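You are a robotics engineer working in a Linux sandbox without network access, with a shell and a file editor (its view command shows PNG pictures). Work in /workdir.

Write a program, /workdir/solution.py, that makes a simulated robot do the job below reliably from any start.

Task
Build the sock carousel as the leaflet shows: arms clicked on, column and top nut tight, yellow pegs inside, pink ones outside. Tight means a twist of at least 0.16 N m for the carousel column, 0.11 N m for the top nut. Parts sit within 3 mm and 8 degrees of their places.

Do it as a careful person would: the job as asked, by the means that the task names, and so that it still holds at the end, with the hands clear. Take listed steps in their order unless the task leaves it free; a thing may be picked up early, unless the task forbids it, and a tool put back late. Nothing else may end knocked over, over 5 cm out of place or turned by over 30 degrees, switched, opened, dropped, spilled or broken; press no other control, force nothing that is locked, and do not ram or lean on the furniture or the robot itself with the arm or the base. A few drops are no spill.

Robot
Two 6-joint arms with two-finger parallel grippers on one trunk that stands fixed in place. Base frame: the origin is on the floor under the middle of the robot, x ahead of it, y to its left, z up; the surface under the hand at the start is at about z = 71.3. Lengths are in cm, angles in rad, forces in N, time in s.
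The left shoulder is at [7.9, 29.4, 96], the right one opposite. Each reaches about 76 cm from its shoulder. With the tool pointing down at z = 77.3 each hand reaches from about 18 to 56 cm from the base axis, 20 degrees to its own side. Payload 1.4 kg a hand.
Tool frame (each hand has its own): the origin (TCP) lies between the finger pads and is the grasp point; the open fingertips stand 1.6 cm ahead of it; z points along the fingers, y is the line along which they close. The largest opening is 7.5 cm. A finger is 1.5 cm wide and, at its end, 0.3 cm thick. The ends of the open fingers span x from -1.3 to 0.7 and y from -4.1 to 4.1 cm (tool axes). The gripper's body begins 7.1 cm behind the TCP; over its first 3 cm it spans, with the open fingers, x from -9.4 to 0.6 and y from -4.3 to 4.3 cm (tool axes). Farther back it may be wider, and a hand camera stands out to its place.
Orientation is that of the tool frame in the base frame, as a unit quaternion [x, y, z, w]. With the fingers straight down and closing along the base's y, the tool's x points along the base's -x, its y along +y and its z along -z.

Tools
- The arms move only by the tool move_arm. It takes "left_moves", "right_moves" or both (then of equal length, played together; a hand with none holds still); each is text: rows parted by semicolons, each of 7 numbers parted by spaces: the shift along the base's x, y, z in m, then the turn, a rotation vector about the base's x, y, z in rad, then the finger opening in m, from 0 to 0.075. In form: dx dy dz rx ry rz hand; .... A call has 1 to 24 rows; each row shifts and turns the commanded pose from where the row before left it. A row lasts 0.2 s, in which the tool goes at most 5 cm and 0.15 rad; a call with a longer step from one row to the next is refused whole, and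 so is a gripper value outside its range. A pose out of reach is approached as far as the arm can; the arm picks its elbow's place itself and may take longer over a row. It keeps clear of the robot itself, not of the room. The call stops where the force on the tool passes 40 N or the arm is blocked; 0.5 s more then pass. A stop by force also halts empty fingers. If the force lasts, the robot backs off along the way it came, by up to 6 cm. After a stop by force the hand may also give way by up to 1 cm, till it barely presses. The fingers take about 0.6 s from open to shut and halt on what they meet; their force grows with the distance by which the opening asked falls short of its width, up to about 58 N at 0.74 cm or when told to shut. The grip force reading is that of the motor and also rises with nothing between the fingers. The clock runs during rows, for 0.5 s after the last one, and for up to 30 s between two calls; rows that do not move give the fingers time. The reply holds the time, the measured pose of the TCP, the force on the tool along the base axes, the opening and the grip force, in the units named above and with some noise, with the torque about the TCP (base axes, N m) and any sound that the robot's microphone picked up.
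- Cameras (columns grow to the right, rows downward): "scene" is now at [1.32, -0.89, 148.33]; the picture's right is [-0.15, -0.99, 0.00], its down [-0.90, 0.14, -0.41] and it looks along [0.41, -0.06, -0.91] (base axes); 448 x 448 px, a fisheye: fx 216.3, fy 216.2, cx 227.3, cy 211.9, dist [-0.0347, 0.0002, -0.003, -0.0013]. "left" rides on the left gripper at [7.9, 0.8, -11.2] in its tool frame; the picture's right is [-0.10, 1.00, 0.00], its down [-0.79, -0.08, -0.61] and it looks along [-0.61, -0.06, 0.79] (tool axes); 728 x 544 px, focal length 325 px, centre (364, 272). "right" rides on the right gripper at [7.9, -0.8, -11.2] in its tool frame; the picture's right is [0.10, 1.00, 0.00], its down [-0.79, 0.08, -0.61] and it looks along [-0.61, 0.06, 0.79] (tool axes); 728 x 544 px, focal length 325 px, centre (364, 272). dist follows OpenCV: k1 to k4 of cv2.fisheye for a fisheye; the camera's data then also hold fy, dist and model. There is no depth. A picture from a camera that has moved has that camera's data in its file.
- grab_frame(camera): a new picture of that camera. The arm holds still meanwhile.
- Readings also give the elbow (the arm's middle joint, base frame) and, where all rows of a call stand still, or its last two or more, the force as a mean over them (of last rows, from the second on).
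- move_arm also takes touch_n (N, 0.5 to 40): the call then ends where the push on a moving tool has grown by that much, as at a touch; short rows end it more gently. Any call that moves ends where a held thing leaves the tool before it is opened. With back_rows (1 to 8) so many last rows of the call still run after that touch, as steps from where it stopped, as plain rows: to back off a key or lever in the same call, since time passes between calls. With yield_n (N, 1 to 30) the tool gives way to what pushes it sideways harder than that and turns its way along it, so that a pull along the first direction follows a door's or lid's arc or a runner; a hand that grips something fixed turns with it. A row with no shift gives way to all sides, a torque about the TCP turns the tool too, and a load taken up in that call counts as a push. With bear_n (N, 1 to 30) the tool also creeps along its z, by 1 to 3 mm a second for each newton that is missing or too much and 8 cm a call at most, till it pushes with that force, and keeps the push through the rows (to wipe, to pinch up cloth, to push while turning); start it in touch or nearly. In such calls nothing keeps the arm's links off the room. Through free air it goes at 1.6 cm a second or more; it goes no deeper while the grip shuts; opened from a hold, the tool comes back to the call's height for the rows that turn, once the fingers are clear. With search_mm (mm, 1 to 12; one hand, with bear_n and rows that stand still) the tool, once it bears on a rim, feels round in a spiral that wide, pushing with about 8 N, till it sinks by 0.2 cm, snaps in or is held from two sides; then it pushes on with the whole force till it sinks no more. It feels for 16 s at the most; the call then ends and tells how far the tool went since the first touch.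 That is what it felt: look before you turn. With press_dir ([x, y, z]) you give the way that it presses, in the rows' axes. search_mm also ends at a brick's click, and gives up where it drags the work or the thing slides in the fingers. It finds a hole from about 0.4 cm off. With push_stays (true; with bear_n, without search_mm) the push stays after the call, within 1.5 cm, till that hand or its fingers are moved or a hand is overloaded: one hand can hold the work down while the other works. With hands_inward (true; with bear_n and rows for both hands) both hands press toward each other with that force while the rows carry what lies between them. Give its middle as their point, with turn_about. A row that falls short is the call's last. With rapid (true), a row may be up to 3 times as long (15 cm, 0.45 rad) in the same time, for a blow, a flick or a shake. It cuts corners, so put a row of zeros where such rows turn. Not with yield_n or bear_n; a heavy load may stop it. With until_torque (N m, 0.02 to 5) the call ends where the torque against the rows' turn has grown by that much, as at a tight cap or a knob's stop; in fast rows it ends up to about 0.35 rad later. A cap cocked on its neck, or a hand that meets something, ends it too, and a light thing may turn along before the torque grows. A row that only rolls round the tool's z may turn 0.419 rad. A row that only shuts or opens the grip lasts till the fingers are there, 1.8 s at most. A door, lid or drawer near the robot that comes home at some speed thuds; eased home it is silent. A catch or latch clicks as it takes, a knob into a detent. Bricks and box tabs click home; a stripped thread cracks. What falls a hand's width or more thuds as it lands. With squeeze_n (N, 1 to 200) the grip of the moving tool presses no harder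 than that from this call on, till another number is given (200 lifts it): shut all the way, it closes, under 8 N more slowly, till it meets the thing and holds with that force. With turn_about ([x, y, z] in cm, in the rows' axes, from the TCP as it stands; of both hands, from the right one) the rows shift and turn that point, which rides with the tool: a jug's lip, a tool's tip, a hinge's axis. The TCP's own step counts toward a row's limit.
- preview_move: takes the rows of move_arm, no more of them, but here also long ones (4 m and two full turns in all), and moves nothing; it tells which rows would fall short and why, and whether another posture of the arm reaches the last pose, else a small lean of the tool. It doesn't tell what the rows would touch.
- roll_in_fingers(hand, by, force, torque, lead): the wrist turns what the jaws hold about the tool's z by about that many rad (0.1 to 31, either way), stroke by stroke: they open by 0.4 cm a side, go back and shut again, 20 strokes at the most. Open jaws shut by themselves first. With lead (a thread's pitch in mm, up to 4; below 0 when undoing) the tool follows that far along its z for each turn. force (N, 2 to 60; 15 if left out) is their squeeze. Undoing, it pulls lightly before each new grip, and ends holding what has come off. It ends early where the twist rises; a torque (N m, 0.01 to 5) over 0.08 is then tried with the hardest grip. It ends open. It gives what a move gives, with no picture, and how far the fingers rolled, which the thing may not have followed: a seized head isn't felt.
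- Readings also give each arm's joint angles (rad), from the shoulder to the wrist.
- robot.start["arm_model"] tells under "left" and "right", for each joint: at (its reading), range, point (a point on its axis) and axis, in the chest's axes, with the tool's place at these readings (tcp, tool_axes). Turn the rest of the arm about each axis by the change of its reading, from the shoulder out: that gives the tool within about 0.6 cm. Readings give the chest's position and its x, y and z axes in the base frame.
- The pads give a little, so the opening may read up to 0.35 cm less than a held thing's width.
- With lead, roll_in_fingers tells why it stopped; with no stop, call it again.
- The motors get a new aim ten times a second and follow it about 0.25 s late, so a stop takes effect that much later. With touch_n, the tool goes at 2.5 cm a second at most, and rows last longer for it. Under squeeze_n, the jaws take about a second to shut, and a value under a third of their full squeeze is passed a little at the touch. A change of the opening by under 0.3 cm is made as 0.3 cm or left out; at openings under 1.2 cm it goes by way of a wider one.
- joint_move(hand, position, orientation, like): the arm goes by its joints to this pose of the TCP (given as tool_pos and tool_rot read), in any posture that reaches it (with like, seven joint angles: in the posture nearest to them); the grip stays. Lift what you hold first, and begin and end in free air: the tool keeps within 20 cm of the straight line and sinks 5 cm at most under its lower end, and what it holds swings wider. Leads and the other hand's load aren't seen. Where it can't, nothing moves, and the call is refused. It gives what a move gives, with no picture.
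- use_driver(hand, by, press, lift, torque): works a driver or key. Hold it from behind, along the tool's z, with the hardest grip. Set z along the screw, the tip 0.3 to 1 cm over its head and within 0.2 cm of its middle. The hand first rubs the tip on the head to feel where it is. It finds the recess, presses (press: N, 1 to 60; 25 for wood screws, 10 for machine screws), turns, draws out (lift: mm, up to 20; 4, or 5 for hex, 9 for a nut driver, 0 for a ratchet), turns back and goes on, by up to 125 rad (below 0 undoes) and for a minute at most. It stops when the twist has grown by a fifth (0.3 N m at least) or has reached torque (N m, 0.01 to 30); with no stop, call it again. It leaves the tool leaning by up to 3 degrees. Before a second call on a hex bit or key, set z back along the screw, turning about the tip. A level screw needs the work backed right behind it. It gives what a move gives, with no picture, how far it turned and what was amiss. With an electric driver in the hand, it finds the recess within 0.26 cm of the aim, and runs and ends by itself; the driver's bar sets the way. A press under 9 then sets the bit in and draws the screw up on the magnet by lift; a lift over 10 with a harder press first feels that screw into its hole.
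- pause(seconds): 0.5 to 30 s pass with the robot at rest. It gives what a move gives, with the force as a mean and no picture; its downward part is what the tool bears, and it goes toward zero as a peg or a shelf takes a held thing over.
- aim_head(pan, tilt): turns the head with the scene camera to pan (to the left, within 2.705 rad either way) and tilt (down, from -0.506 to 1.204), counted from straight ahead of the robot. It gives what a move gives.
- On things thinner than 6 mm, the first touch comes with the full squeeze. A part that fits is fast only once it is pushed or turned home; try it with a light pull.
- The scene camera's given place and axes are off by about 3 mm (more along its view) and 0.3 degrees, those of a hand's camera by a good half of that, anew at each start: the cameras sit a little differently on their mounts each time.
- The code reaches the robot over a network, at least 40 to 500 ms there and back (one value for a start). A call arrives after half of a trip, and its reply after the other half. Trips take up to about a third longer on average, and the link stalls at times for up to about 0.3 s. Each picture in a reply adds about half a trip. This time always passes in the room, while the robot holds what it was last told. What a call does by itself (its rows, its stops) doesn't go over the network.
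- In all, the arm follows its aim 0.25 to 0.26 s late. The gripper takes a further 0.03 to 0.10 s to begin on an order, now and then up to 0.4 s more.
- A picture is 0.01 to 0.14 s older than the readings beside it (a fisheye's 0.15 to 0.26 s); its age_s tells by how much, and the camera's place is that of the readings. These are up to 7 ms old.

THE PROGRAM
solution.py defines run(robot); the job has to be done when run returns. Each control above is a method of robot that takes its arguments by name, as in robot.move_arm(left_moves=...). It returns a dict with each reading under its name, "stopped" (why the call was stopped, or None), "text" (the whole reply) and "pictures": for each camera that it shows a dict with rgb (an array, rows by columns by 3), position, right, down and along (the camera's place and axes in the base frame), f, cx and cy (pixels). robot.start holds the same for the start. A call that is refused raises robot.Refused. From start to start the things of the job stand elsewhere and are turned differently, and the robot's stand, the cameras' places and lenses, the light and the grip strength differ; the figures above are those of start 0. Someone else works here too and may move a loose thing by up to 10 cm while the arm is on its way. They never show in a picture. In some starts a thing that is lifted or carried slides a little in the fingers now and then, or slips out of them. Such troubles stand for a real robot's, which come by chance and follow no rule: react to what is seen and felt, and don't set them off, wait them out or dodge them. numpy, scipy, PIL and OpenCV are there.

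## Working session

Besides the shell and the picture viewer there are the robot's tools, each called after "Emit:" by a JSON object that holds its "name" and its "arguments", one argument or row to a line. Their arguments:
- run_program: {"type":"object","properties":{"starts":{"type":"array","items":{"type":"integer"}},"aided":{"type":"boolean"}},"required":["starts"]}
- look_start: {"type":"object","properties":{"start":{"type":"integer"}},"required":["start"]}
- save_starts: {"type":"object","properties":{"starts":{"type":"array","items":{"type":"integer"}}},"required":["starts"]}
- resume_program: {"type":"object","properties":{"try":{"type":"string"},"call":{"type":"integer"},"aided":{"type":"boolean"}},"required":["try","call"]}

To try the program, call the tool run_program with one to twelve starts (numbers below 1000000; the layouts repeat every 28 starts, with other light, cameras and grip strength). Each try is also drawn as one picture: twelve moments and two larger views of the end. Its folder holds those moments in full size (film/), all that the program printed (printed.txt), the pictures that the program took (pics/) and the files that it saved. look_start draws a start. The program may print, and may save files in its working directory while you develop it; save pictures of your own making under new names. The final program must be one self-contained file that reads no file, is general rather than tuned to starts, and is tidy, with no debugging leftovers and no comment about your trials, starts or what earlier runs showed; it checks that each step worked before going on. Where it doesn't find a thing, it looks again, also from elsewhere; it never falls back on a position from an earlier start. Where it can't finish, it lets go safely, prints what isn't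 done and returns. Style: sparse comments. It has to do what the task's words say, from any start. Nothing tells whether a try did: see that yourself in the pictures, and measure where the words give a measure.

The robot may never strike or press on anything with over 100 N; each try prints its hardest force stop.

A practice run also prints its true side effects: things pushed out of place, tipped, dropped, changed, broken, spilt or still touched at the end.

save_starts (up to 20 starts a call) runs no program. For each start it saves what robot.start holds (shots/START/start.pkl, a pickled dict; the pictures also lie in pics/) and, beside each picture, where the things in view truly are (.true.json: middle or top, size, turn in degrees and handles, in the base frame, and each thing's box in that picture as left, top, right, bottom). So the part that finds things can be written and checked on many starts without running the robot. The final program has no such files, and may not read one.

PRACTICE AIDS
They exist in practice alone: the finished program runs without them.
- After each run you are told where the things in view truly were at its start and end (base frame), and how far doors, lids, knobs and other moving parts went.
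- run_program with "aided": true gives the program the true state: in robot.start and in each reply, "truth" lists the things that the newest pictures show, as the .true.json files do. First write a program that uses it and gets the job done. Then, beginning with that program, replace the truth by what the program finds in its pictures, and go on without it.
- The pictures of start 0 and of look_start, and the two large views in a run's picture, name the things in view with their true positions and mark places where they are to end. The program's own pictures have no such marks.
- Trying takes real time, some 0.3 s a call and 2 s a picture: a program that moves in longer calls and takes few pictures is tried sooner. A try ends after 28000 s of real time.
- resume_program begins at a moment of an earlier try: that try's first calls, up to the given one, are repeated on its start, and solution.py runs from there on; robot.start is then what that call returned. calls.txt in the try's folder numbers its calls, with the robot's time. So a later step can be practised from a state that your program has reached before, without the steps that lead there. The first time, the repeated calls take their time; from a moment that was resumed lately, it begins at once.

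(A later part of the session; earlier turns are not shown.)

```bash
cd /workdir && sed -n 1,420p dev/src/h_build.py
```

```text
# ---------------------------------------------------------------- the carousel

HUB_SEAT, NUT_SEAT = FOOT_TOP + COLLAR_TOP, FOOT_TOP + SPINDLE_TOP
ARM_SLOTS = about(Z, yaws(4, 2 * PI)) @ pose([PIN_RADIUS - PIN_HOLE, 0, HUB_TOP])
SAG = 0.065


@dataclass
class Fitting:
    """slots: where the parts of a kind belong, on the foot or on the hub. lip: the part's point that leads in.
    entry: its way from the first touch to the seat. weights: how much each miss counts then. rest: where it is let go."""
    slots: np.ndarray
    lip: tuple
    entry: float
    weights: np.ndarray
    rest: float = 0.0

    @property
    def hover(self):
        return self.entry - self.rest + 1.8


def tolerating(*slack, on_pin=False):
    """A pin that is pushed sideways turns with the hub, so such a miss also counts as a turn."""
    weights = np.diag(1 / np.array(slack))
    weights[5, 1] = -on_pin * weights[5, 5] / PIN_RADIUS
    return weights


ROUND = tolerating(0.08, 0.08, 0.3, 0.04, 0.04, 1)
SQUARE = tolerating(0.07, 0.3, 0.15, 0.05, 0.05, 0.025, on_pin=True)
FITTINGS = {COLUMN: Fitting(pose([FOOT_TOP * Z]), (0, 0, 0), STUD_TOP - FOOT_TOP, ROUND, 0.4),
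            HUB: Fitting(pose([HUB_SEAT * Z]), (0, 0, 0), COLUMN_TOP - COLLAR_TOP, ROUND),
            ARM: Fitting(ARM_SLOTS, (PIN_HOLE, 0, 0), PIN_TOP - HUB_TOP,
                         tolerating(0.055, 0.07, 0.3, 0.04, 0.04, 0.045, on_pin=True)),
            NUT: Fitting(pose([NUT_SEAT * Z]), (0, 0, 0), COLUMN_TOP - SPINDLE_TOP, ROUND, 0.6),
            **{kind: Fitting(ARM_SLOTS @ pose([PEG_HOLES[colour], 0, ARM_TOP - PEG_NECK]), (0, 0, 0), PEG_NECK,
                             tolerating(0.15, 0.04, 0.3, 0.05, 0.06, 0.06)) for colour, kind in PEGS.items()}}
ON_HUB = (ARM, *PEGS.values())


def find_arm(picture, guess, hole):
    """Fits an arm of the carousel that may lie a good way from guess."""
    def best(frames, count):
        return sorted(frames, key=lambda frame: -agreement(picture, ARM.shape, frame, 3))[:count]
    trials = best([guess @ pose([hole, 0.16 * across, 0], 0.04 * turn * Z) @ pose(-hole * X)
                   for across, turn in product(range(-5, 6), range(-3, 4))], 3)
    trials = [best(trial @ pose(np.outer(np.linspace(-1, 1, 13), X)), 1)[0] for trial in trials]
    prior = stiffness([0.15] * 3 + [0.025] * 3)
    return max((fit([picture], ARM.shape, trial, prior, reaches=(4, 3, 2, 2)) for trial in trials + [guess]),
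               key=lambda result: result.met)


class Carousel:
    """What has been built. filled lists kinds with their slots' numbers. The hub spins and rocks on its spindle, and
    each arm keeps the skew with which it has clicked on."""

    def __init__(self, place):
        self.frame, self.filled, self.unchecked = pose([*place[:2], TABLE]), [], []
        self.spun, self.skews, self.lost = np.eye(4), np.zeros(4), False
        self.update()

    def update(self):
        self.stem, self.rotor = Shape().add(FOOT.shape, UPRIGHT), Shape().add(DISC, UPRIGHT).add(PINS, UPRIGHT)
        for kind, index in self.filled:
            if kind in (COLUMN, ARM, NUT):
                (self.rotor if kind is ARM else self.stem).add(kind.shape, self.seat(kind, index))

    def add(self, kind, index):
        self.filled.append((kind, index))
        self.unchecked.append((kind, index))
        self.update()

    def remove(self, kind, index):
        self.filled.remove((kind, index))
        self.skews[index] *= kind is not ARM
        self.update()

    def count(self, kind):
        return (kind is FOOT) + sum(other is kind for other, _ in self.filled)

    @property
    def hub(self):
        return self.frame @ pose(HUB_SEAT * Z) @ self.spun

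    def seat(self, kind, index):
        pin = ARM_SLOTS[index] @ pose(PIN_HOLE * X)
        return pin @ about(Z, self.skews[index] * (kind in ON_HUB)) @ inverse(pin) @ FITTINGS[kind].slots[index]

    def slot(self, kind, index):
        return (self.hub if kind in ON_HUB else self.frame) @ self.seat(kind, index)

    def pegs(self):
        return [(kind.shape, self.slot(kind, index)) for kind, index in self.filled if kind in PEGS.values()]

    def pieces(self):
        return [(FOOT.shape, self.frame)] + [(kind.shape, self.slot(kind, index)) for kind, index in self.filled]

    def bodies(self):
        return [(self.stem, self.frame)] + [(self.rotor, self.hub)] * self.count(HUB) + self.pegs()

    def rockings(self):
        """The hub as it was, level, and sagging to its heavy side."""
        level = about(Z, heading(self.spun[:3, 0]))
        heavy = sum((ARM_SLOTS[index, :3, 0] for kind, index in self.filled if kind is ARM), np.zeros(3))
        sagging = level @ pose(1.6 * SAG * Z, SAG * np.cross(Z, unit(heavy)))
        return [self.spun, level] + [sagging] * bool(length(heavy) > 0.5) if self.count(ARM) else [level]

    def fit_stem(self, picture, shape, frame):
        prior = stiffness([0.4, 0.4, 0.12, 0.006, 0.006, 0.01])
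        others = [(other, frame @ inverse(self.frame) @ place) for other, place in self.bodies()[1:]]
        return fit([picture.covered(others, 0.15)], shape, frame, prior, reaches=(8, 6, 4, 3, 2, 2))

    def fit_rotor(self, picture, foot, turn, slack):
        seat, scene = foot @ pose(HUB_SEAT * Z), picture.covered([(self.stem, foot)], -0.02)
        turns = np.arange(-int(turn / 0.025), int(turn / 0.025) + 1) * 0.025
        trials = [(agreement(scene, self.rotor, seat @ about(Z, angle) @ rocking, 3) - 0.05 * min(abs(angle), 0.5),
                   seat @ about(Z, angle) @ rocking) for rocking in self.rockings()[:3 if turn else 1] for angle in turns]
        scene = scene.covered([(shape, seat @ self.spun @ inverse(self.hub) @ frame) for shape, frame in self.pegs()]
                              * (turn < 0.3), 0.1)
        prior = stiffness([slack, slack, 0.1, *[0.03 if self.count(ARM) else 0.003] * 2, 0.04 if turn else 0.012])
        return max((fit([scene], self.rotor, frame, prior, nudge(frame, np.r_[seat[:3, 3] - frame[:3, 3], 0, 0, 0]),
                        (8, 6) * (slack > 0.1) + (4, 3, 2, 2)) for _, frame in sorted(trials, key=lambda trial: -trial[0])[:4]),
                   key=lambda result: result.met)

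    def locate(self, picture, turn=0.0):
        """Finds the foot, and the hub, which may have spun by turn; gives the foot's pose as this picture has it."""
        stem, least = self.fit_stem(picture, self.stem, self.frame), 0.5
        if stem.met < least and stem.count > 40:
            shapes, least = [self.stem] + [FOOT.shape] * (not self.count(HUB)), 0.35
            guesses = [snap(picture, FOOT, self.frame, 3), *hunt(picture.covered(self.bodies()[1:], 0.5), self.stem, self.frame, 1.5)]
            stem = max(stem, *(self.fit_stem(picture, *pair) for pair in product(shapes, guesses)), key=lambda result: result.met)
        found = stem.met >= least
        foot = stem.frame if found else self.frame
        LAST[:] = stem, None
        if self.count(HUB):
            feet = [foot] if found else [foot, *shifted(foot, ring(0.8, 0, 6))]
            rotor = max((self.fit_rotor(picture, each, turn, 0.1 if found else 0.5) for each in feet), key=lambda result: result.met)
            whole = self.count(ARM) == ARM.count
            if found and self.count(ARM) and rotor.met < (0.5 if whole else 0.65):
                other = self.fit_rotor(picture, foot, PI / 4 if whole else PI, 0.1)
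                rotor = other if other.met > max(rotor.met + 0.15, 0.55) else rotor
            LAST[1] = rotor
            if not found and rotor.met > 0.6:
                foot, found = shifted(foot, (rotor.frame - self.hub)[:3, 3]), True
            if found:
                self.spun = inverse(foot @ pose(HUB_SEAT * Z)) @ rotor.frame
        if not found and stem.count > 40:
            self.lost = True
            raise Trouble('the carousel is not where it was')
        self.frame = pose([*foot[:2, 3], TABLE])
        return foot

    def seen_slot(self, picture, foot, kind, index):
        """A slot's pose in a picture that has the foot there. A peg's is taken from its own arm."""
        drift = foot @ inverse(self.frame)
        if kind not in PEGS.values():
            return drift @ self.slot(kind, index)
        scene = picture.covered([(self.stem, foot)] + [(shape, drift @ frame) for shape, frame in self.pegs()], 0.1)
        arm = find_arm(scene, drift @ self.slot(ARM, index), PEG_HOLES[kind.colour])
        trace('   arm', arm.met, arm.count, gap(arm.frame, drift @ self.slot(ARM, index)))
        LAST[2:] = [arm]
        if arm.met < 0.4:
            raise Trouble('the arm for the %s is not to be made out' % kind.name)
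        return arm.frame @ inverse(self.seat(ARM, index)) @ self.seat(kind, index)

    def sight(self, picture, kind, index, turn=0.0):
        return self.seen_slot(picture, self.locate(picture, turn), kind, index)

    def inspect(self, picture, foot, kind, index):
        """How far above its seat a fitted part stands: inf if it is missing, nan if this picture cannot tell."""
        try:
            seat, lip = self.seen_slot(picture, foot, kind, index), FITTINGS[kind].lip
        except Trouble:
            return np.nan
        others = [(entry[0].shape, foot @ inverse(self.frame) @ self.slot(*entry)) for entry in self.filled if entry != (kind, index)]
        scene = picture.covered([(FOOT.shape, foot)] + others, -0.02).tinted(kind.colour)
        trials = shifted(seat, np.outer(np.arange(0, FITTINGS[kind].entry, 0.15), Z))
        start = max(trials, key=lambda frame: agreement(scene, kind.shape, frame, 3))
        result = fit([scene], kind.shape, start, stiffness([0.06, 0.06, 0.2, 0.02, 0.02, 0.02]), reaches=(4, 3, 2, 2))
        points = carry(result.frame, 0.8 * cloud(kind.shape, 0.4) + 0.2 * kind.shape.middle)
        shown = scene.shows(points)
        colour = picture.masks[kind.colour][picture.index(points[shown])].sum() / (shown.sum() + 1)
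        height = point(result.frame - seat, lip)[2]
        trace('inspect', kind.name, index, height, 'met', result.met, result.count, 'colour', colour, shown.mean())
        if shown.mean() < 0.2 or result.count < 20:
            return np.nan
        return height if result.met > 0.4 and colour > 0.3 else np.inf if colour < 0.3 else np.nan


LAST = []


# ---------------------------------------------------------------- building

def regard_load(hand, picture):
    """Finds how the part sits in the fingers; it can slide and swivel between the pads."""
    load, pads = hand.load, hand.here @ pose(0.7 * Z)
    shape, scene, last = load.kind.shape, picture.tinted(load.kind.colour), hand.here @ load.seat

    def fit_from(start, centre):
        arm = lever(pads[:3, 3] - centre[:3, 3])
        prior = arm.T @ stiffness([0.2, 0.06, 0.15, 0.02, 0.06, 0.02], pads[:3, :3]) @ arm
        return fit([scene], shape, start, prior, centre, (7, 5, 4, 3, 2, 2))
    result = fit_from(last, hand.here @ load.taken)
    if result.met < 0.7:
        slips = [pads @ pose([0.3 * x, 0, 0.3 * z], 0.1 * turn * Y) @ inverse(pads) @ last
                 for x, z, turn in product(range(-3, 4), repeat=3)]
        slips.sort(key=lambda frame: -agreement(scene, shape, frame, 4))
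        other = max((fit_from(slip, slip) for slip in slips[:5]), key=lambda option: option.met)
        if other.met > result.met + 0.1:
            result, load.taken = other, inverse(hand.here) @ other.frame
    load.seat = inverse(hand.here) @ result.frame
    trace('   held', result.met, result.count, load.seat[:3, 3])
    return result.met


def skew_of(arm, slot):
    """How far an arm on its pin is turned from straight out, by the hub's turn and by where the hub's middle lies."""
    middle = point(inverse(arm) @ slot, (PIN_HOLE - PIN_RADIUS) * X)
    return (gap(arm, slot)[5] + middle[1] / PIN_RADIUS) / 2


class Hunch:
    """Guesses at how far a slot truly lies from where it is seen. A picture tells least along its line of sight."""
    GRID = np.array(list(product(np.linspace(-3, 3, 25), *[np.linspace(-3, 3, 7)] * 2)))

    def __init__(self, sight, weights):
        self.errors = self.GRID @ [0.2 * sight, 0.045 * X, 0.045 * Y] - 0.05 * sight
        self.odds, self.weights, self.heights = (1 + self.GRID ** 2 / 6).prod(1) ** -3.5, weights, []

    def chance(self, misses):
        return np.exp(-length(misses @ self.weights) ** 2 / 2)

    def best(self):
        fitness = 0.05 + np.exp(-(np.mean(self.heights or [0], 0) / 0.08) ** 2 / 2)
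        shares = self.chance(self.errors[:, None] - self.errors) * self.odds * fitness
        return np.average(self.errors, 0, shares[shares.sum(1).argmax()])

    def landed(self, aimed, seen):
        """The load has come down on the rim, or on its bevel; it was aimed, and is seen, this far from the rim's middle."""
        misses = seen - self.errors
        self.heights.append(misses[:, 2] + 0.1 * self.chance(misses / 2))
        self.odds *= (1 - 0.7 * self.chance(misses)) * (1 - 0.5 * self.chance(aimed - self.errors))


SWEEP = 1.8


@dataclass
class Thread:
    """knob: the height at which the part is turned; twist: the reading at which it is tight, joint friction included."""
    knob: float
    strokes: int
    twist: float


THREADS = {COLUMN: Thread(7.5, 7, 0.42), NUT: Thread(2.2, 12, 0.36)}


def cheapest(moves):
    return min((move.cost for move in moves), default=np.inf)


class Builder(Workplace):
    def confirm(self, picture, part, guess, planned, slack):
        """The motion that takes the part from planned to where this picture has it, near guess. A flat view does not
        tell how a standing peg is turned."""
        kind, corners = part.kind, carry(part.frame, part.kind.shape.corners)
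        others = [(other.kind.shape, guess @ inverse(kind.like(part.frame, guess)) @ other.frame)
                  for other in self.map.parts if other is not part and length(other.middle - part.middle) < 15]
        others = [(shape, frame) for shape, frame in others + [(CHEST, UPRIGHT), (LEAFLET, self.room.leaflet)] + self.carousel.pieces()
                  if shape.hides(carry(inverse(frame), corners), point(inverse(frame), picture.eye)).any()]
        scene = picture.covered(others, 0.05)
        sighting = judge(scene, kind, guess, 0, 0.2)
        if sighting.fit.met < 0.65:
            sighting = max(sighting, judge(scene, kind, snap(scene, kind, guess, 1.5), 0, 0.2), key=lambda one: one.fit.met)
        seen, inside = coverage(scene, kind, sighting.fit.frame)[:2]
        frame = shifted(sighting.frame, point(sighting.fit.frame - sighting.frame, kind.shape.middle))
        if kind in PEGS.values() and part.upright and unit(picture.eye - part.middle)[2] < 0.4:
            frame = nudge(frame, gap(kind.like(guess, frame), frame) * [0, 0, 0, 1, 1, 1])
        trace('confirm', kind.name, sighting.fit.met, sighting.fit.count, inside, seen, gap(frame, planned), gap(frame, sighting.frame)[:3])
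        if part not in self.map.parts or sighting.fit.met < 0.45 or sighting.fit.met + max(inside, 0.25) < 1.05:
            if part in self.map.parts and others and seen < 0.35 and part.looks > 2:
                return kind.like(guess, planned) @ inverse(planned)
            part.merit *= 0.8 if inside > 0.2 else 0.5
        elif self.map.agrees(replace(part, frame=frame), planned, slack):
            return kind.like(frame, planned) @ inverse(planned)
        else:
            self.map.put(kind, shifted(sighting.frame, (part.rest - sighting.frame)[2, 3] * Z), 0.6, part)
        raise Trouble('the %s is not where it was' % kind.name)

    def approach(self, move, way, opening):
        """Comes to within way of a grip and looks at the part again; gives the motion that mends the plan."""
        hand, part, planned = move.hand, move.part, move.part.frame
        self.travel(hand, hand.joints_for(shifted(move.source @ move.grip.frames[0], way)), opening)
        picture = self.scan(hand)
        picture.camera, guess = hand.here @ hand.lens(), part.frame
        for seen, relative, _ in picture.view.notes:
            if seen is part:
                guess = shifted(guess, point(picture.camera @ relative - guess, part.kind.shape.middle))
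        return self.confirm(picture, part, guess, planned, 1.3)

    def pick(self, move):
        hand, part, grip, width = move.hand, move.part, move.grip.frames[0], move.grip.widths[0]
        planned, tool = part.frame, move.source @ grip
        motion = self.approach(move, -6 * tool[:3, 2], width + 1.9)
        hand.settle(motion @ tool @ pose(-2.4 * Z), 0.3, 3)
        tool = self.confirm(hand.look(), part, motion @ planned, motion @ planned, 0.5) @ motion @ tool
        # this posture is shunned from now on, unless the grip takes
        hand.failures.append(hand.joints_for(move.source @ grip))
        if not hand.slide(tool, 0.8):
            raise Trouble('something is in the way of the %s' % part.kind.name)
        hand.settle(tool, 0.3, 3)
        trace('pick miss', gap(tool, hand.here))
        if length(gap(tool, hand.here)[:3]) > 0.7:
            raise Trouble('the fingers do not get round the %s' % part.kind.name)
        hand.stay(1, 0, squeeze_n=200)
        self.map.parts.remove(part)
        if part.kind in PEGS.values() and part.upright and move.index is None:
            move = move.settled(hand.width)
        step = gap(inverse(hand.here) @ tool, UPRIGHT) * [1, 0, 1, 0, 1, 0]
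        seat = pose(step[:3], step[3:]) @ inverse(move.grip.frames[0])
        hand.load = Load(part.kind, seat, seat, move.grip.widths[0], move)
        hand.check_load()
        hand.failures.pop()
        hand.lift(4)
        hand.check_load()

    def drag(self, move):
        hand, part, handle = move.hand, move.part, move.handle
        tool = self.approach(move, 4 * Z, 0.0) @ move.source @ move.grip.frames[0]
        hand.settle(shifted(tool, 1.3 * Z), 0.25, 3)
        hand.failures.append(hand.joints)
        hand.slide(tool, 0.4, push=0.8 * handle.push)
        start = hand.here
        trace('drag from', gap(start, tool), hand.force, near(hand.robot, part.kind.name, part.middle, 8))
        hand.slide(shifted(tool, move.way / handle.share), 0.6, push=handle.push)
        self.map.put(part.kind, shifted(part.frame, handle.share * (hand.here - start)[:3, 3] * (X + Y)), 0.55, part)
        trace('drag to', gap(hand.here, tool), hand.force, move.way)
        hand.lift(4, 0.8)
        self.scan(hand)
        trace('dragged', near(hand.robot, part.kind.name.split()[-1], part.middle, 12))
        if any(length(other.middle - part.middle) < 0.25 * length(move.way) for other in self.map.of(part.kind)):
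            raise Trouble('the %s does not follow the fingertips' % part.kind.name)
        hand.failures.pop()

    def let_go(self, hand, way):
        hand.stay(2, hand.load.width + 1.2)
        hand.load = None
        hand.slide(shifted(hand.here, 1.5 * unit(way)), 0.8)
        hand.slide(shifted(hand.here, way - 1.5 * unit(way)))

    def set_down(self, hand, target):
        """Puts the load on the table, as nearly at target as the way it sits in the fingers allows."""
        load = hand.load

        def best_tool():
            exact, planned = target @ inverse(load.seat), target @ load.move.grip.frames[0]
            tools = nudge(exact, np.outer(np.linspace(0, 1, 8), gap(planned, exact)))
            fits = hand.reaches(tools) & hand.reaches(shifted(tools, 3 * Z))
            chosen = tools[fits.argmax() if fits.any() else -1]
            return shifted(chosen, (carry(exact, load.points)[:, 2].min() - carry(chosen, load.points)[:, 2].min()) * Z)
        self.travel(hand, hand.joints_for(shifted(best_tool(), 3 * Z)))
        hand.check_load()
        regard_load(hand, hand.look())
        tool = best_tool()
        hand.settle(shifted(tool, 0.7 * Z), 0.15, 3)
        hand.land(tool)
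        trace('set down', near(hand.robot, load.kind.name.split()[-1], target[:3, 3], 8))
        self.map.put(load.kind, shifted(target, (hand.here @ load.seat - target)[:3, 3] * (X + Y)), 0.7)
        self.let_go(hand, -6 * hand.here[:3, 2] if hand.here[2, 2] > -0.54 else 5 * Z)
        self.scan(hand)

    def aim_load(self, hand, index, turn, free=True):
        """Looks at the carousel, and at the load while that hangs free; gives the pose of the load's slot."""
        hand.check_load()
        picture, kind = hand.look(), hand.load.kind
        if free and regard_load(hand, picture) < 0.45:
            raise Trouble('the %s is not held as it should be' % kind.name)
        held = hand.here @ hand.load.seat
        picture.cover(kind.shape, held, 0.1)
        slot = kind.like(self.carousel.sight(picture, kind, index, turn), held)
        debug(hand, picture, held, slot)
        return slot

    def line_up(self, hand, index, offset):
        """Brings the load's lip to just above the rim of its slot, offset from where that is seen; gives this rim."""
        kind, fitting = hand.load.kind, FITTINGS[hand.load.kind]
        for look in range(5):
            rim = shifted(self.aim_load(hand, index, 0.2 * (look == 0)), fitting.entry * Z + offset) @ pose(fitting.lip)
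            tip = hand.load.seat @ pose(fitting.lip)
            over = (hand.here @ tip - rim)[:3, 3]
            if over[2] < -0.1 and length(over[:2]) < 0.35:
                return rim
            if not hand.reaches(shifted(rim, np.outer([1, fitting.rest - fitting.entry], Z)) @ inverse(tip)).all():
                raise Trouble('the %s is held too much askew' % kind.name)
            aim = tip, rim, 0.45, fitting.weights
            miss = length(hand.miss(*aim)[0])
            trace('   miss', hand.miss(*aim)[0])
            if look and miss < 0.7 + 0.25 * look:
                break
            if miss > 4:
                hand.settle(shifted(rim, (1.1 if over[2] > 1.4 else 0.55) * Z) @ inverse(tip), 0.3, 2)
            if miss <= 4 or over[2] <= 1.4:
                hand.trim(*aim)
        if length(hand.miss(*aim)[0]) > 4:
            raise Trouble('the %s does not come in line' % kind.name)
        return rim

    def insert(self, hand, index):
        """Dips the load past the rim of its slot and takes it home; learns from each landing on the rim."""
        load, fitting = hand.load, FITTINGS[hand.load.kind]
        sight = unit(hand.here[:3] @ (load.seat @ pose(fitting.lip) - hand.lens())[:, 3])
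        hunch = Hunch(sight, self.carousel.slot(load.kind, index)[:3, :2] @ fitting.weights[:2, :2])
        is_peg = load.kind in PEGS.values()
        for dips in range(10):
            error = hunch.best()
```

```bash
cd /workdir && sed -n 420,830p dev/src/h_build.py; cat dev/final_main.py
```

```text
            error = hunch.best()
            rim, tip = self.line_up(hand, index, error), load.seat @ pose(fitting.lip)
            hand.dip(tip, (hand.here @ tip - rim)[2, 3] + (1.1 if is_peg else 0.85))
            trace('dip', (rim - hand.here @ tip)[2, 3], hand.force, near(hand.robot, load.kind.name.split()[-1], rim[:3, 3], 5))
            slot, tip = self.aim_load(hand, index, 0.1, load.kind is COLUMN), load.seat @ pose(fitting.lip)
            seen = (hand.here @ tip - slot @ pose(fitting.lip))[:3, 3] - fitting.entry * Z
            trace('sunk', -seen[2], error, seen)
            sunk = min((error - seen)[2], (rim - hand.here @ tip)[2, 3])
            if sunk > (0.12 if is_peg else 0.3) and self.take_home(hand, index, shifted(slot, error), sunk > 0.3 or dips > 2):
                return
            hunch.landed(error, seen)
            hand.dip(tip, min((hand.here @ tip - rim)[2, 3], 0) - 0.7)
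        raise Trouble('the %s does not go in' % load.kind.name)

    def take_home(self, hand, index, slot, sure):
        """Brings a load that seems to have entered down to its seat; tells whether it went."""
        kind, fitting = hand.load.kind, FITTINGS[hand.load.kind]
        tool = shifted(slot, fitting.rest * Z) @ inverse(hand.load.seat)
        if kind in PEGS.values():
            return self.press(hand, tool, sure) < PEG_NECK - 1.5
        if kind is not ARM:
            return hand.land(tool) < max(fitting.entry - fitting.rest - 0.55, 0.3)
        left = (self.square(hand, index, slot) - hand.here @ hand.load.seat) @ [*fitting.lip, 1]
        if not self.click(hand, shifted(hand.here, left[2] * Z)):
            raise Trouble('the arm does not click')
        self.carousel.skews[index] = skew_of(hand.here @ hand.load.seat, self.aim_load(hand, index, 0.1, False))
        trace('skew', self.carousel.skews * 57.3)
        return True

    def square(self, hand, index, slot):
        """Turns an arm on its pin until it points straight out, since it stays as it clicks on."""
        tip = hand.load.seat @ pose(FITTINGS[ARM].lip)
        for count in range(7):
            turn = np.r_[0, 0, 0, gap(slot, hand.here @ tip)[3:5], -skew_of(hand.here @ hand.load.seat, slot)]
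            trace('square', turn * 57.3, hand.force)
            if abs(turn[5]) < 0.025 + 0.004 * count:
                break
            hand.trim(tip, nudge(hand.here @ tip, turn), 0, SQUARE, tries=2)
            slot = self.aim_load(hand, index, 0.1, False)
        return slot

    @staticmethod
    def click(hand, tool):
        """Presses harder and harder until the snap is heard."""
        joints = np.tile(hand.joints_for(tool), (2, 1))
        for push in (6, 12, 17, 22, 27, 32):
            if 'snap' in hand.heard or not hand.follow(joints, push):
                break
            trace('push', push, hand.force, hand.heard)
        hand.relax()
        return 'snap' in hand.heard

    def press(self, hand, tool, sure=True):
        """Pushes a peg down through its tight hole, little harder than it needs and slanting toward the foot."""
        way, push = 0.02 * (self.carousel.frame - tool)[:3, 3] * (X + Y) - Z, 6
        for _ in range(16):
            before = (hand.here - tool)[2, 3]
            hand.slide(shifted(tool, max(before - 1, -1) * Z), 0.5, push=push, way=way)
            after = (hand.here - tool)[2, 3]
            trace('press', push, after, hand.force, near(hand.robot, 'peg', tool[:3, 3], 2), tr(hand.robot, 'column'))
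            if before - after < 0.25:
                if after < 0.05 * (push - 6) or push > (16 if sure or after < PEG_NECK - 1.5 else 8):
                    break
                push += 3
        hand.relax()
        return after

    def mount(self, move):
        hand, kind, index = move.hand, move.part.kind, move.index
        self.travel(hand, hand.joints_for(shifted(move.target, FITTINGS[kind].hover * Z) @ inverse(hand.load.seat)))
        hand.heard = ''
        hand.failures.append(hand.joints_for(move.target @ move.grip.frames[0]))
        self.insert(hand, index)
        hand.failures.pop()
        trace('seated', hand.force, near(hand.robot, kind.name.split()[-1], move.target[:3, 3], 3))
        self.let_go(hand, 4.5 * Z)
        self.carousel.add(kind, index)
        self.check(hand, PI / 4 if kind is HUB else 0.4)

    def check(self, hand=None, turn=0.4):
        """Makes sure that the unchecked parts sit home, looking again from elsewhere where a picture leaves doubt."""
        carousel = self.carousel
        heights = {entry: [] for entry in carousel.unchecked}
        for look in range(6):
            if look or not hand:
                hand = self.face_carousel(carousel.unchecked)
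            picture = hand.look()
            foot = carousel.locate(picture, turn)
            debug(hand, picture)
            for kind, index in list(carousel.unchecked):
                limit = 0.2 + (FITTINGS[kind].rest + 0.3) * (kind in THREADS and kind not in self.tight)
                height, seen = carousel.inspect(picture, foot, kind, index), heights[kind, index]
                seen += [height] * (not np.isnan(height))
                if height < limit:
                    carousel.unchecked.remove((kind, index))
                elif len(seen) > 1 and min(seen[-2:]) == np.inf:
                    carousel.unchecked.remove((kind, index))
                    carousel.remove(kind, index)
                    self.tight.discard(kind)
                    raise Trouble('the %s has not stayed in its place' % kind.name)
                elif len(seen) > 1 and max(seen[-2:]) < np.inf:
                    self.push_home(kind, index, seen[-1])
                    seen.clear()
                    break
            if not carousel.unchecked:
                return
        print('Not seen to sit home:', ', '.join(kind.name for kind, _ in carousel.unchecked))
        carousel.unchecked = []

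    def face_carousel(self, entries):
        """Takes a hand to where its camera sees these parts from the side."""
        spots = np.array([point(self.carousel.slot(kind, index), kind.shape.middle + Z) for kind, index in entries])
        options = []
        for hand in self.hands:
            joints, shows = self.viewpoints(hand, spots, np.ones(len(spots)), 300)
            sights = spots.mean(0) - hand.camera(joints, 0.0, hand.errors)[:, :3, 3]
            scores = shows.sum(1) - 0.1 * length(sights) - 2 * np.abs(unit(sights)[:, 2] + 0.65)
            options += [(score, hand, stop) for score, stop in zip(scores, joints)]
        _, hand, joints = max(options, key=lambda option: option[0] + 0.7 * self.random.random())
        self.travel(hand, joints)
        return hand

    def push_home(self, kind, index, height):
        """Presses a part that stands proud with the shut fingertips."""
        if kind in THREADS:
            self.tight.discard(kind)
            return
        top = pose({HUB: (1.0, 0, HUB_TOP), ARM: (PIN_HOLE + 1.2, 0, ARM_TOP)}.get(kind, (0, 0, PEG_TOP)))
        spots = shifted(self.carousel.slot(kind, index) @ top, (height + 1.2) * Z) @ about(Z, yaws(24, 2 * PI))
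        heights, options = self.heights(), []
        for hand in self.hands:
            costs, frames = self.access(hand, spots, TOUCHES, heights, False)
            options += zip(costs + 4 * TOUCHES.costs, [hand] * len(costs), frames @ TOUCHES.frames)
        cost, hand, tool = min(options, key=lambda option: option[0])
        if not np.isfinite(cost):
            raise Trouble('no hand can press the %s home' % kind.name)
        self.travel(hand, hand.joints_for(shifted(tool, 3 * Z)), 0.0)
        tool = shifted(tool, (self.aim_at(hand, kind, index, 0.2) @ top - spots[0])[:3, 3])
        hand.settle(shifted(tool, (height + 0.8) * Z), 0.15, 3)
        hand.heard = ''
        (self.click if kind is ARM else self.press)(hand, tool)
        hand.lift(4)

    def screw(self, kind):
        """Turns the part down stroke by stroke, and tightens it once it stops."""
        carousel, thread, opening = self.carousel, THREADS[kind], GRIPS[kind].widths[0] + 2.7
        hand = min(self.hands, key=lambda other: length(other.shoulder[:3, 3] - carousel.frame[:3, 3]))
        knob = FITTINGS[kind].slots[0] @ pose(thread.knob * Z)
        facing = heading(carousel.frame[:3, 3] - hand.shoulder[:3, 3])

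        def come_over():
            self.travel(hand, hand.joints_for(tool_pose(point(carousel.frame @ knob, 5 * Z), facing, 0, -SWEEP)), opening)
            picture = hand.look()
            tool = tool_pose((carousel.locate(picture, PI / 4) @ knob)[:3, 3], facing)
            debug(hand, picture)
            hand.settle(shifted(tool, 2.5 * Z) @ about(Z, -SWEEP), 0.2, 2)
            return tool
        tool = come_over()
        for count in range(thread.strokes + 10):
            level = shifted(tool, (0.1 + FITTINGS[kind].rest * max(0, 1 - count / thread.strokes)) * Z)
            if self.stroke(hand, level, opening, kind):
                continue
            hand.lift(4)
            tool = come_over()
            if self.tighten(hand, tool, opening, thread.twist):
                self.tight.add(kind)
                hand.lift(5)
                return
        raise Trouble('the %s does not get tight' % kind.name)

    def stroke(self, hand, tool, opening, kind):
        """Half a turn with a light grip; tells whether the part ran freely. At full stretch the pads swivel a little on it."""
        def turning(rolls):
            joints = hand.joints_for(tool @ about(Z, rolls)[:, None] @ pose(0.8 * Z) @ about(Y, -0.015 * np.arange(12)) @ pose(-0.8 * Z))
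            return joints[np.arange(len(rolls)), np.minimum(hand.leeway(joints * [1, 1, 1, 1, 1, 0]), 0.1).argmax(1)]
        hand.slide(tool @ about(Z, -SWEEP))
        hand.stay(1, 0, squeeze_n=22)
        if abs(hand.width - GRIPS[kind].widths[0]) > 0.6:
            hand.stay(1, opening)
            self.carousel.unchecked = [(kind, 0)]
            raise Trouble('there is nothing to turn')
        rolls = np.linspace(-SWEEP, SWEEP, 15)[1:]
        free = hand.follow(turning(rolls), 2, rapid=True, until_torque=0.11) and hand.torque[2] < 0.2
        trace('stroke', free, hand.joints[5], hand.torque, hand.force, hand.width, (hand.here - tool)[:3, 3], (hand.reply['stopped'] or '')[:70],
              tr(hand.robot, kind.name.split()[-1])[-1:])
        hand.stay(1, opening)
        if free:
            hand.follow(turning(rolls[::-1] - 0.25), rapid=True)
        return free

    @staticmethod
    def tighten(hand, tool, opening, twist):
        """Winds the wrist up little by little with a firm grip, leaning on the part; tells whether it bore the twist."""
        start = tool @ about(Z, -SWEEP)
        hand.slide(start)
        hand.settle(start, 0.2, 2)
        hand.stay(1, 0, squeeze_n=200)
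        start, tight = hand.here, False
        for roll in np.arange(0, 0.5, 0.015):
            hand.follow(hand.joints_for(start @ about(Z, [roll, roll])), 8)
            trace('tighten', roll, hand.joints[5], hand.torque, hand.force, tr(hand.robot, 'column', 'nut', 'foot'), hand.heard)
            tight = hand.torque[2] > twist
            if tight or roll > 0.15 and hand.torque[2] < 0.17:
                break
        hand.follow(np.tile(hand.joints, (2, 1)) - 0.01 * np.eye(6)[5])
        hand.stay(2, opening)
        return tight

    def add(self, kind):
        if not self.search(kind, 1, 12):
            raise Trouble('the %s is not to be seen' % kind.name)
        move = (not self.carousel.count(ARM) and self.rescue()) or self.choose(kind)
        for again in (True, True, False):
            if move.spin:
                trace('spin', move.spin)
                self.turn_hub(move.spin)
                move = self.choose(kind, again)
        self.carry_out(move)

    def carry_out(self, move):
        trace('move', move.part.kind.name, move.cost, move.hand.name, move.grip.leans, move.grip.costs, move.grip.widths, move.index, move.part.middle)
        if not move.grip.widths[0]:
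            return self.drag(move)
        self.pick(move)
        if move.index is None:
            self.set_down(move.hand, move.hand.load.move.target)
        else:
            self.mount(move)

    def put_back(self, hand):
        """Sets the load down where that is easiest, be it where it came from."""
        load, heights, options = hand.load, self.heights(), []
        stages = list(self.stages(load.kind, load.move.source, heights))
        for frame in [load.move.source] * (not load.move.part.perched) + list(self.random.permutation(stages)[:80]):
            cost, target = self.access(hand, variants(load.kind, frame), load.move.grip, heights, False)
            if np.isfinite(cost[0]) and heights.clearance(carry(frame, cloud(load.kind.shape, 0.8)) + 0.2 * Z) >= 0.3:
                options.append((2 * cost[0] + 0.2 * self.remoteness(frame[:3, 3]) - 2 * frame[2, 2], target[0]))
        if not options:
            raise Trouble('no room to put the %s down' % load.kind.name)
        self.set_down(hand, min(options, key=lambda option: option[0])[1])

    def recover(self):
        """Empties the hands, lifts them clear and takes stock."""
        for hand in self.hands:
            kind, low = hand.load and hand.load.kind, self.heights().clearance(carry(hand.here, hand.points())) < 2
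            if kind and not hand.holds():
                hand.stay(2, max(hand.width, hand.load.width) + 1.2)
                hand.load = None
            if low:
                hand.lift(4, 0.8)
            if hand.load:
                self.put_back(hand)
            elif kind or low:
                self.scan(hand)
            if kind:
                self.search(kind, self.loose(kind), 5)
        if self.carousel and self.carousel.lost:
            self.park(self.hands)
            self.carousel.frame = snap(self.overview(), FOOT, self.carousel.frame, 13)
            self.carousel.lost = False

    def attempt(self, step, *arguments):
        """Tries a step until it goes through."""
        for count in range(14):
            self.doubt = min(count, 6)
            try:
                if count:
                    self.recover()
                return step(*arguments)
            except (Trouble, self.robot.Refused) as trouble:
                print('Trying again:', trouble)
                trace('TROUBLE', trouble)
        raise Trouble('too many setbacks')

    def look_round(self):
        self.take_in(self.overview(), 0.3)
        for hand in self.hands:
            self.survey(hand, 8)
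        for kind in KINDS[:-1]:
            self.search(kind, kind.count, 4)
        if not self.map.sure(FOOT):
            raise Trouble('the foot is not to be seen')
        foot = self.map.sure(FOOT)[0]
        self.map.parts.remove(foot)
        self.carousel = Carousel(foot.middle)

    def next_step(self):
        """Does the next thing that the leaflet asks for; tells whether all is built and checked."""
        if not self.carousel:
            return self.look_round()
        if self.carousel.unchecked:
            return self.check()
        for kind in FITTINGS:
            if self.loose(kind):
                return self.add(kind)
            if kind in THREADS and kind not in self.tight:
                return self.screw(kind)
        self.carousel.unchecked = [entry for entry in self.carousel.filled if entry[0] in (NUT, *PEGS.values())]
        self.check()
        return len(self.tight) == len(THREADS)

    def build(self):
        for _ in range(70):
            if self.attempt(self.next_step):
                return self.park(self.hands)
            checkpoint(self)
        raise Trouble('it takes too many steps')

    def give_up(self):
        """Puts down what is held, draws the hands back and tells what is left to do."""
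        for step in (self.recover, lambda: self.park(self.hands)):
            try:
                step()
            except (Trouble, self.robot.Refused):
                pass
        left = ['%s (%d)' % (kind.name, self.loose(kind)) for kind in FITTINGS if self.loose(kind)]
        left += ['tightening the ' + kind.name for kind in THREADS if kind not in self.tight]
        return ', '.join(left) or 'the last check'

    def endings(self, kind, spins):
        """For each hand and grip, the best way to hold a part at a free slot, with the hub spun by one of spins."""
        carousel, grips, best = self.carousel, GRIPS[kind], {}
        free = [index for index in range(kind.count) if (kind, index) not in carousel.filled]
        spun = carousel.spun
        for angle in spins:
            carousel.spun = about(Z, angle) @ spun
            heights = self.heights()
            goals = np.array([variants(kind, shifted(carousel.slot(kind, index), FITTINGS[kind].rest * Z)) for index in free])
            for hand in self.hands:
                costs, targets = self.access(hand, goals.reshape(-1, 4, 4), grips, heights, False, max(4, FITTINGS[kind].hover + 0.4))
                costs += grips.costs + (SPIN + 0.2 * abs(angle)) * bool(angle) + self.doubt * self.random.random(len(costs))
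                for k in np.flatnonzero(np.isfinite(costs)):
                    index = free[length(goals[:, 0, :3, 3] - targets[k][:3, 3]).argmin()]
                    if (hand, k) not in best or costs[k] < best[hand, k].cost:
                        best[hand, k] = Move(costs[k], None, hand, grips[[k]], None, targets[k], index, angle)
        carousel.spun = spun
        return list(best.values())

    def choose(self, kind, may_spin=True):
        """The next move toward fitting a part of this kind: straight, else by a new grip, else by clearing room."""
        may_spin = may_spin and kind in ON_HUB and self.carousel.count(ARM)
        ends = self.endings(kind, wrap(yaws(12, 2 * PI)) if may_spin else [0.0])
        if not ends:
            raise Trouble('no hand can put the %s in its place' % kind.name)
        parts = {part: self.heights(part) for part in self.map.sure(kind)[:self.loose(kind)]}
        moves = [move for part, heights in parts.items() for move in self.direct(part, ends, heights)]
        if cheapest(moves) > DETOUR + 2.5 + self.doubt:
            for part, heights in parts.items():
                def onward(frame):
                    moved = replace(part, frame=frame)
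                    costs = [cheapest(self.direct(moved, ends, heights)), FAR + self.remoteness(moved.middle)]
                    if kind in PEGS.values() and not moved.upright:
                        costs += [12 + self.pick_costs(hand, moved, RAISING, heights)[0].min() for hand in self.hands]
                    return min(costs)
                moves += self.detours(part, onward)
                if cheapest(moves) > 9:
                    moves += self.shifts(part, onward)
        for part in parts:
            if cheapest(moves) >= FAR:
                moves += self.clearings(part)
        if not moves:
            for part in parts:
                part.looks = 0
            raise Trouble('no hand can take hold of the %s' % kind.name)
        return min(moves, key=lambda move: move.cost)

    def rescue(self):
        """A move for a part that the finished carousel would shut in, if there is one."""
        for part in self.map.parts:
            if part.kind in (NUT, *ON_HUB) and length(part.middle - self.carousel.frame[:3, 3]) < 24:
                outlook = self.outlook(part)
                moves = self.detours(part, outlook) if outlook(part.frame) > 4 else []
                if cheapest(moves) < FAR:
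                    return min(moves, key=lambda move: move.cost)
        return None

    def turn_hub(self, angle):
        """Leads an arm round between the open fingers, by as much of angle as a hand can."""
        carousel, heights, options = self.carousel, self.heights(), []
        surroundings = Heights(self.ground)
        turns = carousel.frame @ about(Z, np.linspace(0, angle, 13)) @ inverse(carousel.frame)
        for hand, (kind, index) in product(self.hands, carousel.filled):
            if kind is ARM:
                frame = carousel.slot(ARM, index)
                for cost, grip in zip(self.access(hand, frame[None], STRADDLES, heights, False)[0] + STRADDLES.costs, STRADDLES.frames):
                    joints = hand.joints_for(shifted(turns[:, None] @ frame @ grip, np.outer([0, 4], Z)))
                    steps = np.cumprod(surroundings.arm_clearance(hand, joints, hand_points(3.5)).min(1) >= 1).sum()
                    options.append((cost - 0.5 * steps, steps, hand, index, grip))
        cost, steps, hand, index, grip = min(options, key=lambda option: option[0])
        if not np.isfinite(cost) or steps < 3:
            raise Trouble('no hand can turn the hub')
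        self.travel(hand, hand.joints_for(shifted(carousel.slot(ARM, index) @ grip, 4 * Z)), 3.5)
        tool = self.aim_at(hand, ARM, index, 0.2) @ grip
        hand.settle(shifted(tool, 2.5 * Z), 0.3, 2)
        hand.slide(tool)
        angle *= (steps - 1) / 12
        arc = carousel.frame @ about(Z, np.linspace(0, angle, int(abs(angle) / 0.1) + 2)) @ inverse(carousel.frame) @ tool
        joints = hand.joints_for(arc)
        hand.follow(joints[np.cumprod(hand.leeway(joints) > -0.02) > 0])
        carousel.spun = about(Z, angle) @ carousel.spun
        hand.lift(4)
        self.aim_at(hand, ARM, index, 0.4)

    def aim_at(self, hand, kind, index, turn):
        picture = hand.look()
        slot = self.carousel.sight(picture, kind, index, turn)
        debug(hand, picture)
        return slot


def run(robot):
    builder = None
    try:
        builder = Builder(robot)
        builder.build()
        print('The carousel is built.')
    except (Trouble, robot.Refused) as trouble:
        print('Stopped: %s. Not done: %s.' % (trouble, builder.give_up() if builder else 'everything'))
```

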